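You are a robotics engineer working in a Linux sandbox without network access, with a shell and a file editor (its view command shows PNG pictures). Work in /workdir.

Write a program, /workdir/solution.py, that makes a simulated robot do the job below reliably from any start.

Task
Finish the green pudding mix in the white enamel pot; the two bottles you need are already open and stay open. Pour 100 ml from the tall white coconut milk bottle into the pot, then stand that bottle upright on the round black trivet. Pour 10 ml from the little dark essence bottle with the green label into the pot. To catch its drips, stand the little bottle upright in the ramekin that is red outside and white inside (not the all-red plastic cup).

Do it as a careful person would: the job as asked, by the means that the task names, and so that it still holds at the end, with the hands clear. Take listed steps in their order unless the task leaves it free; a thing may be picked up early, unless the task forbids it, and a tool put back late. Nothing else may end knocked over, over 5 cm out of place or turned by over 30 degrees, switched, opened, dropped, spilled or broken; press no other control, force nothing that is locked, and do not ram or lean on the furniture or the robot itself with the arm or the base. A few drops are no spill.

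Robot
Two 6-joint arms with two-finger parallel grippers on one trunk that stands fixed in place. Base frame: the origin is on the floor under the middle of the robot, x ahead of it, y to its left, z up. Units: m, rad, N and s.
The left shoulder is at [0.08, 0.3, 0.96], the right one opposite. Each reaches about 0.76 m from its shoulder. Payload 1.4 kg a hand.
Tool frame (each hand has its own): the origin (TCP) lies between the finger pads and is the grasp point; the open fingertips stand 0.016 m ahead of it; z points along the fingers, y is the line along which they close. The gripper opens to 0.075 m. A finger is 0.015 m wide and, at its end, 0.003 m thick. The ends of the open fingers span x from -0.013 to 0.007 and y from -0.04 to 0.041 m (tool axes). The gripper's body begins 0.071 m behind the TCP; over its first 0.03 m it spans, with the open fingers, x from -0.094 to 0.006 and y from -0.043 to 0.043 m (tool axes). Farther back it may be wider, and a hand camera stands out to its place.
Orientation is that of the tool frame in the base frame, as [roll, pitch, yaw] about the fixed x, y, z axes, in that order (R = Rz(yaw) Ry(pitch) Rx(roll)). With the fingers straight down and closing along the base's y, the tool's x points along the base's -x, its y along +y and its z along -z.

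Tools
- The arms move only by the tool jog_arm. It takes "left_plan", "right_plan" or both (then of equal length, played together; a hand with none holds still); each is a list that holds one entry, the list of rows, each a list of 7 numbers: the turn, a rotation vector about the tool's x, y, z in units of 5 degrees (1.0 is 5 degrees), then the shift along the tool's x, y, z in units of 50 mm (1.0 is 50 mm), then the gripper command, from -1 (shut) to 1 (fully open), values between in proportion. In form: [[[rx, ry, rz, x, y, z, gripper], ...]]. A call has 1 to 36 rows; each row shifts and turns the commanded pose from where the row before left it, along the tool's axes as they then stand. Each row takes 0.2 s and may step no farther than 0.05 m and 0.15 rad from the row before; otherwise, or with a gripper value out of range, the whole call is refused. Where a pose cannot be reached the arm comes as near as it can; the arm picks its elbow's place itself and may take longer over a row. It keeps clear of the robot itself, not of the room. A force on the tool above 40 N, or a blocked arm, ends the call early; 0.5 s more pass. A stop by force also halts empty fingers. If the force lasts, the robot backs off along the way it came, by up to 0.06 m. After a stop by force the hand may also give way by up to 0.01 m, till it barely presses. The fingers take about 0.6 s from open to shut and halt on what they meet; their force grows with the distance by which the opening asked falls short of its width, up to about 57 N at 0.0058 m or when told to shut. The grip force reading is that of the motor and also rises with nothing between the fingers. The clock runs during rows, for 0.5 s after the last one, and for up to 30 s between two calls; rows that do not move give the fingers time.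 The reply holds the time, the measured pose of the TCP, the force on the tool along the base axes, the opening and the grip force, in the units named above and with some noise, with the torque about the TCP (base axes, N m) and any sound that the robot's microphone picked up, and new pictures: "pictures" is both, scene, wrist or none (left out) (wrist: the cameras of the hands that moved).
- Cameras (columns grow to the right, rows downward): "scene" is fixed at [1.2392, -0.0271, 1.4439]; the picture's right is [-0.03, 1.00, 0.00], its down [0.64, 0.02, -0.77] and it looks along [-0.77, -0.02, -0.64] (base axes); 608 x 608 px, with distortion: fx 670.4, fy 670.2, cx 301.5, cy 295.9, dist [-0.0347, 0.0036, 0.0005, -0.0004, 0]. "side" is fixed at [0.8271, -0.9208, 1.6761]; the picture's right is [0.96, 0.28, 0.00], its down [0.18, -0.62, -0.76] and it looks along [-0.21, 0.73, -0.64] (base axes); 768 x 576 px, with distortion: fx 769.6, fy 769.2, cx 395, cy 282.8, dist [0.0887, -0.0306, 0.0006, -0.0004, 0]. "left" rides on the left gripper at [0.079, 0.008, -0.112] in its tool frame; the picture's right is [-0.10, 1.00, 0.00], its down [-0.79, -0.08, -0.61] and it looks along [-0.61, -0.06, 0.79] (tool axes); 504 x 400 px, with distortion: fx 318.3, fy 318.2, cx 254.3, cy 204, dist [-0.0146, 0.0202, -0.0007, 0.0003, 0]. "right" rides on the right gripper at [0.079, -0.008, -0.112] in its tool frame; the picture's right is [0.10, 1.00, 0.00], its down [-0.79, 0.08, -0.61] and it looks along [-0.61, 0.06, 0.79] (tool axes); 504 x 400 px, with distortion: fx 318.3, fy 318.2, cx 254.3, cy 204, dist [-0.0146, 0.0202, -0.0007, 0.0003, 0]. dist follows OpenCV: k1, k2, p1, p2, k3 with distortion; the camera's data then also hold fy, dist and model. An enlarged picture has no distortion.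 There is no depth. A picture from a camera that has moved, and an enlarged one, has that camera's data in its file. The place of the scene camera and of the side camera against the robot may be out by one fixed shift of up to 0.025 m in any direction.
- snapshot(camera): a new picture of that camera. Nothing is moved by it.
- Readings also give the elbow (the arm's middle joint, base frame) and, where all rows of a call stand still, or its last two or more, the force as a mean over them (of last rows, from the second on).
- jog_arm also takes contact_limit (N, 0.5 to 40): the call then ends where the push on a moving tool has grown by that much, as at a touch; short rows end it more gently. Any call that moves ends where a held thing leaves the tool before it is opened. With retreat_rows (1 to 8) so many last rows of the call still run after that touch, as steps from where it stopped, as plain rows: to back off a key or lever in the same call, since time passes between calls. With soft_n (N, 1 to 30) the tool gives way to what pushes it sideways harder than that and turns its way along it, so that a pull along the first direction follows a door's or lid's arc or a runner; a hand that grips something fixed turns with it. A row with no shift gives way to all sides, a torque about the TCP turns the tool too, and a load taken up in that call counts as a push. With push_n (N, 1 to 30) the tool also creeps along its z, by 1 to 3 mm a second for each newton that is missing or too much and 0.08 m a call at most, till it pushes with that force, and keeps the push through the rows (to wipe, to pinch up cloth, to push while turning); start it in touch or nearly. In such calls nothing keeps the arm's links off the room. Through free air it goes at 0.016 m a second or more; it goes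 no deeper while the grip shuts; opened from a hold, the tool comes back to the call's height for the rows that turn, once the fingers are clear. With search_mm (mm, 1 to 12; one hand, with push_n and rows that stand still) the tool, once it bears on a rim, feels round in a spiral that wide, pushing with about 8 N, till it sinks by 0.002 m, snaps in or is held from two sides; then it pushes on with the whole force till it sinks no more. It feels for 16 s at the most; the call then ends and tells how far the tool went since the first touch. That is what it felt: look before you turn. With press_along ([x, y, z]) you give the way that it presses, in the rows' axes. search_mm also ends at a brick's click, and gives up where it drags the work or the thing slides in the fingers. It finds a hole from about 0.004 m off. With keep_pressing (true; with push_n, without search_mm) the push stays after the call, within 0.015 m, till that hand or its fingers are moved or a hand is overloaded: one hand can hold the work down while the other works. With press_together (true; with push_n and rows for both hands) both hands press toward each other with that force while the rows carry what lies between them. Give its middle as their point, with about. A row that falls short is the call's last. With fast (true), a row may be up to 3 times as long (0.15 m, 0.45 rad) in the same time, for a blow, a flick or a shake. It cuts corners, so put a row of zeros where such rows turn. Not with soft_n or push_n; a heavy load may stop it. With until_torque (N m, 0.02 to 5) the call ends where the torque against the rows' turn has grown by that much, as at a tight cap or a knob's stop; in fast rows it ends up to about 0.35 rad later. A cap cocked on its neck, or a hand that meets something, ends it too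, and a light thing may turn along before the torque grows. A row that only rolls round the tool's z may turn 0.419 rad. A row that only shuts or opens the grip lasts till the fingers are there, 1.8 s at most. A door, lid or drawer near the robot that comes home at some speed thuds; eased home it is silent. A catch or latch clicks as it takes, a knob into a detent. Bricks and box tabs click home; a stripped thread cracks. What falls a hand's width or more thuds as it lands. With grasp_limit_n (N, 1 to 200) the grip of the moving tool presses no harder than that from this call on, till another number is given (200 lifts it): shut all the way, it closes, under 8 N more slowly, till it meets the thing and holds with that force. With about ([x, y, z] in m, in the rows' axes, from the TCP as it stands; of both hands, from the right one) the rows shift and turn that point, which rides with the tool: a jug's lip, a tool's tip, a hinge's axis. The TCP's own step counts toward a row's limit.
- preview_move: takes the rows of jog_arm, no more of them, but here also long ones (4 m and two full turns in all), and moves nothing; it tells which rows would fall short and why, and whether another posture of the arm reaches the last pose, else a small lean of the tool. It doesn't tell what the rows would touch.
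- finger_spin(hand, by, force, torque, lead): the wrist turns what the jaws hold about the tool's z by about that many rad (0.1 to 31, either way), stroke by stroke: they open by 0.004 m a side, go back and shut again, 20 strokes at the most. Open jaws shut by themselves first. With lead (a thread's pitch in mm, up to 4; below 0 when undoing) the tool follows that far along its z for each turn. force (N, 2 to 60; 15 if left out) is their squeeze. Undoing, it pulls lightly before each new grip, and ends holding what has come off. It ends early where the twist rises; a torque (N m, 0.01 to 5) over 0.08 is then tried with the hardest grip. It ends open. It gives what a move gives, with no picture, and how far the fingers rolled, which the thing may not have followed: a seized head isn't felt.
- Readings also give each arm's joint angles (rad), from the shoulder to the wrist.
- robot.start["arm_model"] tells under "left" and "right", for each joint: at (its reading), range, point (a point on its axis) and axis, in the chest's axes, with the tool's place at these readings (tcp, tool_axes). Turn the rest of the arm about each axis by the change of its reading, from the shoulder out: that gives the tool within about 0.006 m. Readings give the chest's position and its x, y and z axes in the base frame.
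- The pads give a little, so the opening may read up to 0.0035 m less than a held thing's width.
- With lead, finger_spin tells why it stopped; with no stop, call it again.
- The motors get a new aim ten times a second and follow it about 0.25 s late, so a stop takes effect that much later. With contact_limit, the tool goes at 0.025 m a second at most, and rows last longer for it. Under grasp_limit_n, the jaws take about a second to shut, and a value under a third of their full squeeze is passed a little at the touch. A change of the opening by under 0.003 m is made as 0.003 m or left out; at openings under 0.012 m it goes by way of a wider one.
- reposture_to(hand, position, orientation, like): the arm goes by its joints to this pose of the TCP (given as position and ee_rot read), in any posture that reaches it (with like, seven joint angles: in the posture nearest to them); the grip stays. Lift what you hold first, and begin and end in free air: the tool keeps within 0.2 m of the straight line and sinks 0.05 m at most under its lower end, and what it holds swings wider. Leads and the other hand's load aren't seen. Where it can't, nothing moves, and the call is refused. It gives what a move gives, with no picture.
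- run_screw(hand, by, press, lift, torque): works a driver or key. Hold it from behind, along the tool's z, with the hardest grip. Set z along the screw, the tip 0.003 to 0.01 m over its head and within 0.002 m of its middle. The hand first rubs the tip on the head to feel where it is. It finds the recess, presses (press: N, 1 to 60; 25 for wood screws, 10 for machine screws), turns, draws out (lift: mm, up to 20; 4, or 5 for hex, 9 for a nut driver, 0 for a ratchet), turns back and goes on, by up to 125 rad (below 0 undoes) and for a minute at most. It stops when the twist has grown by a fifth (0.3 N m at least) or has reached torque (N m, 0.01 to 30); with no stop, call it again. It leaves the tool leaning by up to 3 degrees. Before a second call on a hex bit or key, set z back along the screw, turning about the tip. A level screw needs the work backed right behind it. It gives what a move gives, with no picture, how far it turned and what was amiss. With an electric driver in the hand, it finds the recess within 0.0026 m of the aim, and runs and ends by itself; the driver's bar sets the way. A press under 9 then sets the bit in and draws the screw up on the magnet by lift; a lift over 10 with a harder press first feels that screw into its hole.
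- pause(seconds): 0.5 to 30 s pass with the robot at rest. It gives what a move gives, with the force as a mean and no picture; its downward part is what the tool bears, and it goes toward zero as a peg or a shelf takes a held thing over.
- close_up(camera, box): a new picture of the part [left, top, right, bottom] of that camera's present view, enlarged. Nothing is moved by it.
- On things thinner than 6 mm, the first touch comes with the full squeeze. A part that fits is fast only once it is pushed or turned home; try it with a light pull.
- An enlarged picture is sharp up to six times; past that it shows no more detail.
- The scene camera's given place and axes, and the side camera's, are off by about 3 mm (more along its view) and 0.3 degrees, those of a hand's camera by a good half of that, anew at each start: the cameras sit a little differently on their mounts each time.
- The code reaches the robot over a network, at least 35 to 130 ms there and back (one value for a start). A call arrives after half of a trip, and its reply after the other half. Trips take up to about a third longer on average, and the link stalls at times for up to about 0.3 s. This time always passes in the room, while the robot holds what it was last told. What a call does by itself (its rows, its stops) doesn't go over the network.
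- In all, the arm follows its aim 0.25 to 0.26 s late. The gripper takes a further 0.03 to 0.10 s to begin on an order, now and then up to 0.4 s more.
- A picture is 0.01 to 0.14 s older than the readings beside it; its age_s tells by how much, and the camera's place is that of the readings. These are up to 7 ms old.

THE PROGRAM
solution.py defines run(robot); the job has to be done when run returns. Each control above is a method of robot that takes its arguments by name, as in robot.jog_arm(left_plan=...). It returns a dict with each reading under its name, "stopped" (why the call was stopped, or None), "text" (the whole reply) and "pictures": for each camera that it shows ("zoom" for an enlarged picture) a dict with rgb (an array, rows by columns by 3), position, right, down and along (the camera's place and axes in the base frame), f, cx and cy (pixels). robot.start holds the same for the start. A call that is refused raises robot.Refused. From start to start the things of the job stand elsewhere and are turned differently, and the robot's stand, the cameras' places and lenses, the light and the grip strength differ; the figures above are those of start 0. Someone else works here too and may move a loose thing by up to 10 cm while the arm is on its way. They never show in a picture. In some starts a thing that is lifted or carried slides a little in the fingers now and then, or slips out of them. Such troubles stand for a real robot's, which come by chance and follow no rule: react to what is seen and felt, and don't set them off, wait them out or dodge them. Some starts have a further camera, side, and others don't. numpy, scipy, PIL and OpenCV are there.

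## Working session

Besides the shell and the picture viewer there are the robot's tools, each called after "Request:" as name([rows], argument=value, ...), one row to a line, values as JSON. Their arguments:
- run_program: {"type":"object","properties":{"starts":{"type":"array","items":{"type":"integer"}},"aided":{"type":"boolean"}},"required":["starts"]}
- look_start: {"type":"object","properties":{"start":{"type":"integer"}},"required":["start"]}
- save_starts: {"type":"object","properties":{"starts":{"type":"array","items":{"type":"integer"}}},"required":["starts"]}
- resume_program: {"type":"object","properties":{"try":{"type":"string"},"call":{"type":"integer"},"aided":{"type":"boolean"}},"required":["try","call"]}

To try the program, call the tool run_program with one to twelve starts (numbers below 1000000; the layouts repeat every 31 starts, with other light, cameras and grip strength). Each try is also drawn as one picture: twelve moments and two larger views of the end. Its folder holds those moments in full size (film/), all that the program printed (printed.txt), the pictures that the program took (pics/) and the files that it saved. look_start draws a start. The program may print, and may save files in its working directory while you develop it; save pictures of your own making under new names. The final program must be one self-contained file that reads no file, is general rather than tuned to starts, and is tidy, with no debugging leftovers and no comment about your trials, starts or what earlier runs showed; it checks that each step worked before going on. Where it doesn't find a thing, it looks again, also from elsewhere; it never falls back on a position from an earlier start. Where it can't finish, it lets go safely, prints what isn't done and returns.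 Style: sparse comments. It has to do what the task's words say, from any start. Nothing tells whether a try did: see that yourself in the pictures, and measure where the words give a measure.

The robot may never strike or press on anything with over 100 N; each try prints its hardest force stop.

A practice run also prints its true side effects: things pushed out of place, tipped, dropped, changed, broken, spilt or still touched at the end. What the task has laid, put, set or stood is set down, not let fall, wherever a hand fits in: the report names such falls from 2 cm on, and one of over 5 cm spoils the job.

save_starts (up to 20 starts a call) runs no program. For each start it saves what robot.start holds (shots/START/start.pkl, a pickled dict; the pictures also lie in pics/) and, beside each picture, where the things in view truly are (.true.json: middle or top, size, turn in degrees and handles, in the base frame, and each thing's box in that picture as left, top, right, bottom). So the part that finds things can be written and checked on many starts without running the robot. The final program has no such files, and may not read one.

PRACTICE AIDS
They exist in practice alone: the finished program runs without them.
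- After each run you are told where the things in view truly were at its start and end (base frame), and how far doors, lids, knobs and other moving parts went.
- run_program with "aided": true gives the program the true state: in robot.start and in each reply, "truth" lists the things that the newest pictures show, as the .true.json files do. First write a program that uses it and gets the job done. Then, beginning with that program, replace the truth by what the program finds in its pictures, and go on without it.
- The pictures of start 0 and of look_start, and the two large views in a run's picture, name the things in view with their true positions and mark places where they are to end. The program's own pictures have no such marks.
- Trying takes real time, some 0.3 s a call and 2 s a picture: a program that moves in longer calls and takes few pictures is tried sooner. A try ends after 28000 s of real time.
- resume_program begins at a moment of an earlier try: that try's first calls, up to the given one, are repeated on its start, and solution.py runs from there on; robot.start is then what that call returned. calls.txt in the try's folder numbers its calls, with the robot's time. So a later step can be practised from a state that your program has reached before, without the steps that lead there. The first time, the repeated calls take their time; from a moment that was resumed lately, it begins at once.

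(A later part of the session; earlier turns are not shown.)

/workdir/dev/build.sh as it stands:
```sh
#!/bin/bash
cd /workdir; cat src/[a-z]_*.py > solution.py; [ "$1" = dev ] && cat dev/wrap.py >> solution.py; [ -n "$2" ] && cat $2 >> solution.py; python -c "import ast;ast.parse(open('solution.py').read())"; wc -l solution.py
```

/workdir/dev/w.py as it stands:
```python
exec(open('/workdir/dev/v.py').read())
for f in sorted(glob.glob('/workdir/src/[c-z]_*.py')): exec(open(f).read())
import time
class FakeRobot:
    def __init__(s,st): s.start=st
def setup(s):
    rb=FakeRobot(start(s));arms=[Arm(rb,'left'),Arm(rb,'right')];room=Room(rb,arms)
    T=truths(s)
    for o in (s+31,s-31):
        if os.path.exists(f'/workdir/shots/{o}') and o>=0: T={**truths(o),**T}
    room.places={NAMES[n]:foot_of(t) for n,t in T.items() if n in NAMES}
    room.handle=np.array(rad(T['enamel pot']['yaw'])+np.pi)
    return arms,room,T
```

```bash
cd /workdir && cat src/b_see.py src/d_room.py
```

```text
def blur(image, sigma):
    return cv2.GaussianBlur(image, (0, 0), sigma)


class View:
    """One picture, freed of distortion, with the place and axes of its camera."""

    def __init__(self, picture, shift=0.0, shrink=1.0):
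        rgb = np.asarray(picture["rgb"], np.float32)
        self.focal = np.array([picture["f"], picture.get("fy", picture["f"])], float)
        self.middle = np.array([picture["cx"], picture["cy"]], float)
        if "dist" in picture:
            K = np.array([[self.focal[0], 0, self.middle[0]], [0, self.focal[1], self.middle[1]], [0, 0, 1]])
            maps = cv2.initUndistortRectifyMap(K, np.array(picture["dist"], float), None, K, rgb.shape[1::-1], cv2.CV_32FC1)
            rgb = cv2.remap(rgb, *maps, cv2.INTER_CUBIC, borderMode=cv2.BORDER_REPLICATE).clip(0, 255)
        if shrink < 1:
            rgb = cv2.resize(rgb, None, fx=shrink, fy=shrink, interpolation=cv2.INTER_AREA)
            self.focal, self.middle = self.focal * shrink, (self.middle + 0.5) * shrink - 0.5
        self.rgb, self.size = rgb, np.array(rgb.shape[1::-1])
        self.log = blur(np.log(rgb + 15), 0.7)
        self.eye = np.array(picture["position"], float) + shift
        self.axes = np.array([picture["right"], picture["down"], picture["along"]], float)
        self.free = np.ones(rgb.shape[:2], np.uint8)
        self.cache = {}

    def project(self, points):
        d = (points - self.eye) @ self.axes.T
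        return self.middle + self.focal * d[..., :2] / np.maximum(d[..., 2:], 1e-3)

    def scale(self, point):
        """Pixels to the metre at a point."""
        return self.focal[0] / max((point - self.eye) @ self.axes[2], 0.02)

    def hide_balls(self, middles, radii):
        for middle, radius in zip(middles, radii):
            if (middle - self.eye) @ self.axes[2] > 2 * radius:
                cv2.circle(self.free, self.project(middle).astype(int).tolist(), int(radius * self.scale(middle)), 0, -1)

    def hide_hull(self, points):
        cv2.fillConvexPoly(self.free, cv2.convexHull(self.project(points).astype(np.int32)), 0)

    def pick(self, image, uv):
        u, v = np.moveaxis(np.clip(uv + 0.5, 0, self.size - 1).astype(int), -1, 0)
        return image[v, u]

    def shows(self, uv, unhidden=True):
        return ((uv > 1) & (uv < self.size - 2)).all(-1) & (self.pick(self.free, uv) >= unhidden)

    @staticmethod
    def sample(image, uv):
        at = [uv[..., 1], uv[..., 0]]
        return np.stack([ndimage.map_coordinates(image[..., i], at, order=1, mode="nearest") for i in range(3)], -1)

    def edges(self, sigma):
        """Cosine and sine of twice the edge direction, fading out on faint edges."""
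        if sigma not in self.cache:
            gx, gy = (cv2.Sobel(self.log, cv2.CV_32F, *order, scale=1 / 8) for order in ((1, 0), (0, 1)))
            xx, yy, xy = (gx * gx).mean(2), (gy * gy).mean(2), (gx * gy).mean(2)
            self.cache[sigma] = blur(np.dstack([xx - yy, 2 * xy]) / (xx + yy + 0.04 ** 2)[..., None], sigma)
        return self.cache[sigma]

    def colours(self):
        """How far each pixel is of each colour that the things are known by."""
        if "colours" not in self.cache:
            rgb = blur(self.rgb, 0.8) + 3
            some = rgb[(self.free > 0) | (self.free.mean() < 0.1)][::7]
            bright = some[some.min(1) >= np.percentile(some.min(1), 88)]
            rgb = rgb / np.median(bright / bright.mean(1, keepdims=True), 0)
            r, g, b = np.moveaxis(rgb / rgb.mean(2, keepdims=True), 2, 0)
            light = rgb.mean(2) / np.median(some.mean(1))
            plain = ramp(np.maximum(np.maximum(r, g), b) - np.minimum(np.minimum(r, g), b), 0.4, 0.22)
            self.cache["colours"] = {
                "white": plain * ramp(light, 0.3, 1.2),
                "black": plain * ramp(light, 1.0, 0.6),
                "dark": ramp(light, 0.8, 0.4),
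                "red": ramp(r - g, 0.5, 1.2),
                "pink": ramp(r - g, 0.15, 0.3) * ramp(b - g, -0.05, 0.03) * ramp(light, 0.5, 1.1),
                "mint": ramp(np.minimum(g - r, 1.5 * (b - r)), 0.15, 0.3) * ramp(light, 0.4, 1.0),
                "label": np.maximum(ramp(g - b, 0.15, 0.45) * ramp(g - r, -0.15, 0), ramp(light, 0.35, 0.15))}
        return self.cache["colours"]


class Shape:
    """A round thing: its outline as (radius, height) and the circles on it that show as edges.

    Paint gives colours with the spots that have them; sure is the score from which it counts as seen.
    """

    def __init__(self, name, outline, rings, paint, pitch, sure, mouth=None):
        self.name, self.outline, self.paint = name, np.array(outline), paint
        self.pitch, self.sure, self.mouth = pitch, sure, mouth
        self.radius, self.height = self.outline.max(0)
        heights = np.linspace(0.6 * self.radius, self.height - 0.01, 6)
        self.balls = heights, np.interp(heights, *self.outline.T[::-1])
        rows = []
        for (r0, z0), (r1, z1) in zip(outline, outline[1:]):
            count = round(np.hypot(r1 - r0, z1 - z0) / pitch) if z1 > z0 else 0
            for t in (np.arange(count) + 0.5) / max(count, 1):
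                rows += [(r0 + t * (r1 - r0), z0 + t * (z1 - z0), (r1 - r0) / (z1 - z0), 0, side) for side in (-1, 1)]
        for r, z, slope in rings:
            around = np.linspace(0, 2 * np.pi, max(12, round(2 * np.pi * r / pitch)), endpoint=False)
            rows += [(r, z, slope, angle + 0.1, 0) for angle in around]
        self.r, self.z, self.slope, self.angle, self.side = np.array(rows).T

    @staticmethod
    def frame(view, foot, axis):
        high = ((view.eye - foot) * axis).sum(-1, keepdims=True)
        flat = view.eye - foot - high * axis
        far = norm(flat, axis=-1, keepdims=True)
        return np.stack([flat / far, np.cross(axis, flat / far), axis + 0 * flat], -2), far, high

    def contour(self, view, foot, axis=UP):
        """Pixels, normals and visibility of the edges that the thing shows in these poses."""
        frame, far, high = self.frame(view, foot, axis)
        limit = (self.r + self.slope * (high - self.z)) / far
        ring = self.side == 0
        cos = np.where(ring, np.cos(self.angle), np.clip(limit, -1, 1))
        sin = np.where(ring, np.sin(self.angle), self.side * np.sqrt(1 - cos * cos))
        seen = np.where(ring, cos > np.minimum(limit, self.r / far), np.abs(limit) < 0.8)
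        points = np.stack([self.r * cos, self.r * sin, self.z + 0 * cos], -1) @ frame + foot[..., None, :]
        along = np.stack([np.where(ring, -sin, self.slope * cos), np.where(ring, cos, self.slope * sin), ~ring + 0 * cos], -1)
        uv = view.project(points)
        normal = unit(np.cross(points - view.eye, along @ frame) @ view.axes[:2].T + 1e-12)
        return uv, normal, seen, seen & view.shows(uv)

    def edge_score(self, view, foot, axis, sigma):
        uv, n, seen, shown = self.contour(view, foot, axis)
        edges = view.pick(view.edges(sigma), uv)
        match = edges[..., 0] * (n[..., 0] ** 2 - n[..., 1] ** 2) + edges[..., 1] * 2 * n[..., 0] * n[..., 1]
        return (match * shown).sum(-1) / np.maximum(shown.sum(-1), 0.6 * seen.sum(-1))

    def paint_score(self, view, foot, axis):
        frame = self.frame(view, foot, axis)[0]
        scores = []
        for colour, spots, angles in self.paint:
            local = np.array([(r * np.cos(a), r * np.sin(a), z) for r, z in spots for a in rad(angles)])
            uv = view.project(local @ frame + foot[..., None, :])
            scores.append(np.where(view.shows(uv), view.pick(view.colours()[colour], uv), 0.4).mean(-1))
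        return np.prod(np.array(scores) + 0.02, 0) ** (1 / len(scores))

    def score(self, view, foot, axis=UP, sigma=0.8):
        return self.edge_score(view, foot, axis, sigma) * (0.2 + 0.8 * self.paint_score(view, foot, axis))

    def search(self, view, near, span, spread=(0.05, 0.05, 0.004, 1e-4), count=5):
        """The likeliest standing places as (score, foot, axis), within span (depth, side, height) of a point."""
        frame = self.frame(view, near, UP)[0]
        step = max(self.radius / 12, 2.5 / view.scale(near), max(span) / 150, (np.prod(span) / 1500) ** (1 / 3))
        lines = [step * np.arange(-round(half / step), round(half / step) + 1) for half in span]
        grid = np.stack(np.meshgrid(*lines, indexing="ij"), -1)
        feet = near + grid.reshape(-1, 3) @ frame
        rough = np.where(view.shows(view.project(feet + UP * self.height / 2), False), self.paint_score(view, feet, UP), 0)
        hopeful = np.argsort(-rough)[:5000]
        merit = np.zeros(grid.shape[:3])
        merit.flat[hopeful] = self.score(view, feet[hopeful], UP, round(0.7 * step * view.scale(near), 1))
        peaks = np.flatnonzero((merit == ndimage.maximum_filter(merit, 5)) & (merit > 0))
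        found = [self.fit(view, feet[i], spread, 1.5 * step + spread[3] * self.height / 3)
                 for i in peaks[np.argsort(-merit.flat[peaks])[:count]]]
        return sorted(((self.score(view, *pose), *pose) for pose in found), key=lambda hit: -hit[0])

    def fit(self, view, foot, spread, reach):
        """Draws a guessed place onto the edges near it; spread is its doubt in depth, side, height and lean."""
        frame = self.frame(view, foot, UP)[0]
        doubt = np.array([*spread, spread[3]])
        middle = foot + UP * self.height / 2

        def poses(x):
            leaning = unit(UP + (x * doubt)[..., 3:] @ frame[:2])
            return middle + (x * doubt)[..., :3] @ frame - leaning * self.height / 2, leaning

        x = np.zeros(5)
        for width in np.geomspace(max(2.5, reach * view.scale(middle)), 1.5, 6):
            uv, normal, _, shown = self.contour(view, *poses(x + np.vstack([np.zeros(5), 1e-3 * np.eye(5)])))
            keep = shown[0]
            if keep.sum() < 10:
                break
            uv, normal = uv[:, keep], normal[0, keep]
            steps = np.linspace(-1.5 * width, 1.5 * width, 2 * int(2 * width) + 3)
            strip = view.sample(view.log, uv[0, :, None] + steps[:, None] * normal[:, None])
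            slope = norm(np.gradient(strip, steps, axis=1), axis=2)
            peak = (slope[:, 1:-1] >= slope[:, :-2]) & (slope[:, 1:-1] > slope[:, 2:])
            merit = peak * slope[:, 1:-1] / (slope[:, 1:-1] + 0.06) * np.exp(-0.5 * (steps[1:-1] / width) ** 2)
            best, rows = merit.argmax(1), np.arange(len(merit))
            a, b, c = (slope[rows, best + i] for i in range(3))
            offset = steps[best + 1] + (steps[1] - steps[0]) * np.clip((c - a) / (2 * (2 * b - a - c) + 1e-9), -0.5, 0.5)
            jacobian = ((uv[1:] - uv[0]) * normal).sum(-1).T / 1e-3
            change = np.zeros(5)
            for _ in range(4):
                miss = (offset - jacobian @ change) / (0.5 * width)
                weight = merit[rows, best] / (1 + miss ** 2) / width ** 2
                change = np.linalg.solve(jacobian.T * weight @ jacobian + np.eye(5), jacobian.T * weight @ offset - x)
            x += change
        return poses(x)


OPEN = -50
FRONT, BACK, AROUND = range(-60, 61, 30), range(120, 241, 30), range(0, 360, 30)
MILK = Shape("milk bottle",
             [(0.034, 0.005), (0.034, 0.122), (0.029, 0.14), (0.016, 0.175), (0.016, 0.198)],
             [(0.0335, 0.003, 0), (0.02, 0.18, -0.5), (0.0165, 0.181, 0), (0.016, 0.198, OPEN)],
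             [("white", [(0.034, 0.015), (0.034, 0.06), (0.034, 0.11)], FRONT),
              ("white", [(0.029, 0.14), (0.021, 0.16)], FRONT)], 0.006, 0.42, mouth=0.198)
ESSENCE = Shape("essence bottle",
                [(0.0175, 0.004), (0.0175, 0.055), (0.01, 0.07)],
                [(0.0168, 0.001, 0), (0.0175, 0.01, 0), (0.0172, 0.0555, OPEN), (0.012, 0.0738, OPEN)],
                [("label", [(0.0175, 0.015), (0.0175, 0.032), (0.0175, 0.05)], FRONT)], 0.004, 0.3, mouth=0.09)
POT = Shape("pot",
            [(0.096, 0.008), (0.102, 0.07)],
            [(0.0955, 0.004, 0.1), (0.1068, 0.09, OPEN), (0.1032, 0.09, OPEN)],
            [("mint", [(0.03, 0.045), (0.07, 0.045)], BACK), ("white", [(0.1, 0.07)], BACK)], 0.014, 0.33)
RAMEKIN = Shape("ramekin",
                [(0.043, 0.002), (0.0435, 0.034), (0.045, 0.042)],
                [(0.0428, 0.0005, 0), (0.043, 0.046, OPEN)],
                [("red", [(0.044, 0.015), (0.044, 0.03)], FRONT), ("white", [(0.038, 0.035), (0.037, 0.025)], BACK)], 0.006, 0.36)
TRIVET = Shape("trivet",
               [(0.09, 0.01), (0.09, 0.018)],
               [(0.0895, 0.015, OPEN), (0.081, 0.015, OPEN)],
               [("black", [(0.085, 0.017)], AROUND), ("dark", [(0.03, 0.017), (0.06, 0.017)], AROUND)], 0.012, 0.3)
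MOULD = Shape("mould",
              [(0.078, 0.005), (0.097, 0.065), (0.104, 0.071)],
              [(0.102, 0.071, OPEN)],
              [("pink", [(0.09, 0.06), (0.08, 0.04)], BACK), ("pink", [(0.1, 0.069), (0.095, 0.06)], FRONT)], 0.012, 0.27)
THINGS = [POT, MILK, RAMEKIN, TRIVET, MOULD, ESSENCE]
PAIRS = [{MILK, TRIVET}, {ESSENCE, RAMEKIN}]


class Room:
    """Where the things stand, and what the cameras show of them."""

    BEAM = np.array([0.17, 0.42, 0.86])  # front, end and top of the beam that bears the arms
    MIDDLE = np.array([0.55, 0.05, TABLE])

    def __init__(self, robot, arms):
        self.robot, self.arms = robot, arms
        self.cameras = {name: View(picture) for name, picture in robot.start["pictures"].items() if name in ("scene", "side")}
        self.places, self.mistakes, self.handle = {}, {}, None

    def view(self, camera, middle=None, size=None, detail=np.inf):
        """A new picture from a fixed camera, or a close-up of so wide a field, with the arms blanked out."""
        whole = self.cameras[camera]
        if middle is None:
            picture, shrink = self.robot.snapshot(camera=camera)["pictures"][camera], 1.0
        else:
            width = int(np.clip(size * whole.scale(middle), 60, whole.size.min()))
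            corner = np.clip(whole.project(middle) - width / 2, 0, whole.size - width).astype(int).tolist()
            picture = self.robot.close_up(camera=camera, box=corner + [at + width for at in corner])["pictures"]["zoom"]
            shrink = detail * whole.focal[0] / (picture["f"] * whole.scale(middle))
        view = View(picture, whole.eye - picture["position"], shrink)
        for arm in self.arms:
            middles, radii = arm.balls(arm.q, arm.grip)
            view.hide_balls(middles, radii + 0.008)
        return view

    def align(self, shape, foot):
        """Shifts the fixed cameras, and so all that they have shown, till a thing stands where a hand has seen it."""
        by = (foot - self.places[shape]) * [1, 1, 0]
        for view in self.cameras.values():
            view.eye = view.eye + by
        self.places = {thing: at + by for thing, at in self.places.items()}

    def inspect(self, shape, foot, doubt=0.004):
        """Score and foot of a thing in the close-up of each fixed camera that has it in its field."""
        seen, middle = {}, foot + UP * shape.height / 2
        for camera, whole in self.cameras.items():
            if whole.shows(whole.project(middle)):
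                view = self.view(camera, middle, 2.6 * max(shape.radius, shape.height / 2) + 0.06, 1000 + 4 / shape.pitch)
                hits = shape.search(view, foot, (0.01 + doubt, 0.01 + doubt, 0), (0.03, 0.03, doubt, 1e-4), 3)
                if hits and hits[0][0] > 0.5 * shape.sure:
                    seen[camera] = hits[0][:2]
        return seen

    def refine(self, shape):
        """The place of a thing, made more exact by close-ups."""
        foot = self.places[shape]
        hits = [[hit] for hit in self.inspect(shape, foot).values() if hit[0] > shape.sure]
        self.places[shape] = np.r_[agree(hits, foot)[1][:2], foot[2]]
        return self.places[shape]

    def candidates(self, shape, views):
        """Places where the thing may stand, best first; one that two views agree on counts for both."""
        known = shape in self.places
        near, span = (self.places[shape], 0.15) if known else (self.MIDDLE, 0.48)
        hits = [[hit for hit in shape.search(view, near, (span, span, 0), (0.05, 0.05, 0.004 if known else 0.012, 1e-4))
                 if self.vacant(shape, hit[1])] for view in views]
        places = []
        for _, foot, _ in sorted(sum(hits, []), key=lambda hit: -hit[0]):
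            if all(norm(foot - other) > 0.02 for _, other in places):
                places.append(agree(hits, foot))
        return sorted(places, key=lambda place: -place[0])

    def vacant(self, shape, foot):
        taken = [(at, other.radius) for other, at in self.places.items() if other is not shape and {shape, other} not in PAIRS]
        return all(norm((foot - at)[:2]) > 0.8 * radius for at, radius in taken + self.mistakes.get(shape, []))

    def find(self, shape, views):
        """Confirms or corrects the place of a thing, and tells whether it was seen."""
        best = shape.sure, None
        for score, foot in self.candidates(shape, views)[:3]:
            if score < 0.55 * shape.sure or best[0] > 1.6 * shape.sure:
                break
            if best[1] is None and shape in self.places and norm((foot - self.places[shape])[:2]) < 0.008:
                return True
            if score < 2.2 * shape.sure:
                score, foot = agree([[hit] for hit in self.inspect(shape, foot).values()], foot)
            if score > best[0]:
                best = score, foot
        if best[1] is not None:
            self.places[shape] = np.r_[best[1][:2], self.places[shape][2] if shape in self.places else TABLE]
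            if shape is POT:
                self.find_handle(views)
        return best[1] is not None

    def find_handle(self, views):
        angles = rad(np.arange(0, 360, 5))
        outline = [(0.146, 0), (0.142, 9), (0.142, -9), (0.13, 17), (0.13, -17), (0.115, 20), (0.115, -20)]
        points = self.places[POT] + 0.082 * UP + np.array([r * level(angles + rad(a)) for r, a in outline])
        dark = 0.0
        for view in views:
            uv = view.project(points)
            dark = dark + np.where(view.shows(uv), view.pick(view.colours()["dark"], uv), 0.4).sum(0)
        self.handle = angles[dark.argmax()]

    def update(self, shapes=None):
        """Looks for things with the fixed cameras, by default for all that stand, and returns those seen."""
        held = [arm.grip.shape for arm in self.arms if arm.grip]
        views = [self.view(camera) for camera in self.cameras]
        return [shape for shape in shapes or THINGS if shape not in held and self.find(shape, views)]

    def level_cameras(self):
        """Takes out the cameras' offsets in height and from each other, by the pot's known size."""
        feet = {camera: foot for camera, (score, foot) in self.inspect(POT, self.places[POT], 0.025).items() if score > POT.sure}
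        if feet:
            mean = np.mean(list(feet.values()), 0)
            self.places[POT] = np.r_[mean[:2], TABLE]
            for camera, view in self.cameras.items():
                view.eye = view.eye + self.places[POT] - feet.get(camera, mean)

    def clearance(self, arm, q, grip=None, skip=()):
        """The least gap between the arm, with what it holds, and the table, the beam and the things."""
        middles, radii = arm.balls(q, grip)
        x, y, z = np.moveaxis(middles, -1, 0)
        blocks = [(np.maximum(x - self.BEAM[0], np.abs(y) - self.BEAM[1]), z - self.BEAM[2])]
        posts = [(foot, shape.radius, shape.height) for shape, foot in self.places.items() if shape not in skip]
        if POT in self.places:
            posts.append((self.places[POT], 0.107, 0.092))
        if self.handle is not None:
            posts.append((self.places[POT] + 0.115 * level(self.handle), 0.042, 0.088))
        blocks += [(np.hypot(x - foot[0], y - foot[1]) - radius, z - foot[2] - height) for foot, radius, height in posts]
        gap = z - TABLE + 0.008
        for beside, above in blocks:
            outside = np.hypot(np.maximum(beside, 0), np.maximum(above, 0))
            gap = np.minimum(gap, outside + np.minimum(np.maximum(beside, above), 0))
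        return (gap - radii).min(-1)

    def hidden_level(self, arm, q, grip):
        """The share of the cameras' view of the level in the pot that the arm would take."""
        middles, radii = arm.balls(q, grip)
        seen, whole = 0.0, 1e-9
        for view in self.cameras.values():
            points = wall(self.places[POT], view, rad(np.arange(-50, 51, 10)), np.array([0.046]))[0]
            rays = unit(view.eye - points)
            worth = view.shows(view.project(points)) * (view.scale(points[5]) * norm(rays[5, :2])) ** 2
            off = middles[..., None, :] - points
            miss = np.sqrt(np.maximum((off * off).sum(-1) - (off * rays).sum(-1) ** 2, 0)) - radii[:, None]
            seen, whole = seen + ramp(miss.min(-2), 0, 0.02) @ worth, whole + worth.sum()
        return 1 - seen / whole


def agree(hits, foot):
    """The summed score and the mean foot of each view's best hit near a foot."""
    near = [[hit for hit in some if norm(hit[1] - foot) < 0.025][:1] for some in hits]
    scores, feet = map(np.array, zip((1e-6, foot), *(hit[:2] for hit in sum(near, []))))
    return scores.sum(), np.average(feet, 0, scores ** 2)


def wall(pot, view, angles, heights):
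    """Points [height, angle] of the pot's inner wall, on the side that faces away from the camera."""
    around = level(bearing(pot - view.eye) + angles)
    return pot + (0.0928 + 0.085 * heights)[:, None, None] * around + heights[:, None, None] * UP
```

```bash
cd /workdir && dev/build.sh dev && timeout 500 python dev/fake.py 3 2>&1 | tail -5; cat dev/p1.py
```

```text
1404 solution.py
3 poured [100.0, 10.0] stood 2 t 183.79999999999853 pics 72
exec(open('/workdir/dev/w.py').read())
def slack(arm,q):
    k=arm.kin;f=lambda e:np.sqrt(k.upper**2+k.fore**2+2*k.upper*k.fore*np.cos(e));return (f(k.LEAST_BEND)-f(q[2]-k.bend))*1000
for s in map(int,sys.argv[1:]) if sys.argv[1:] else range(31):
    arms,room,T=setup(s);c=Cook.__new__(Cook);c.arms,c.room=arms,room;o='%2d'%s
    for st in STEPS:
        try: arm,g=c.choose(st)
        except (Trouble,KeyError) as e: o+=' '+str(e);continue
        h,c1=plan_pick(room,arm,g,st);q1=arm.solve(*g.pose(room.places[st.bottle],h))[0]
        f=room.places[st.holder]+UP*st.floor;h2,c2=plan_place(room,arm,g,f,st.holder);q2=arm.solve(*g.pose(f,h2))[0]
        q3,c3=plan_pour(room,arm,g,st.mass)
        o+=' | %s %2d pick %.2f %3d (%3d°) place %.2f %3d pour %.2f %3d'%(arm.side[0],round(np.degrees(g.dip)),c1,slack(arm,q1),round(np.degrees(h-bearing(room.places[st.bottle]-arm.kin.base))),c2,slack(arm,q2),c3,slack(arm,q3))
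        room.places[st.bottle]=f
    print(o,flush=True)
```

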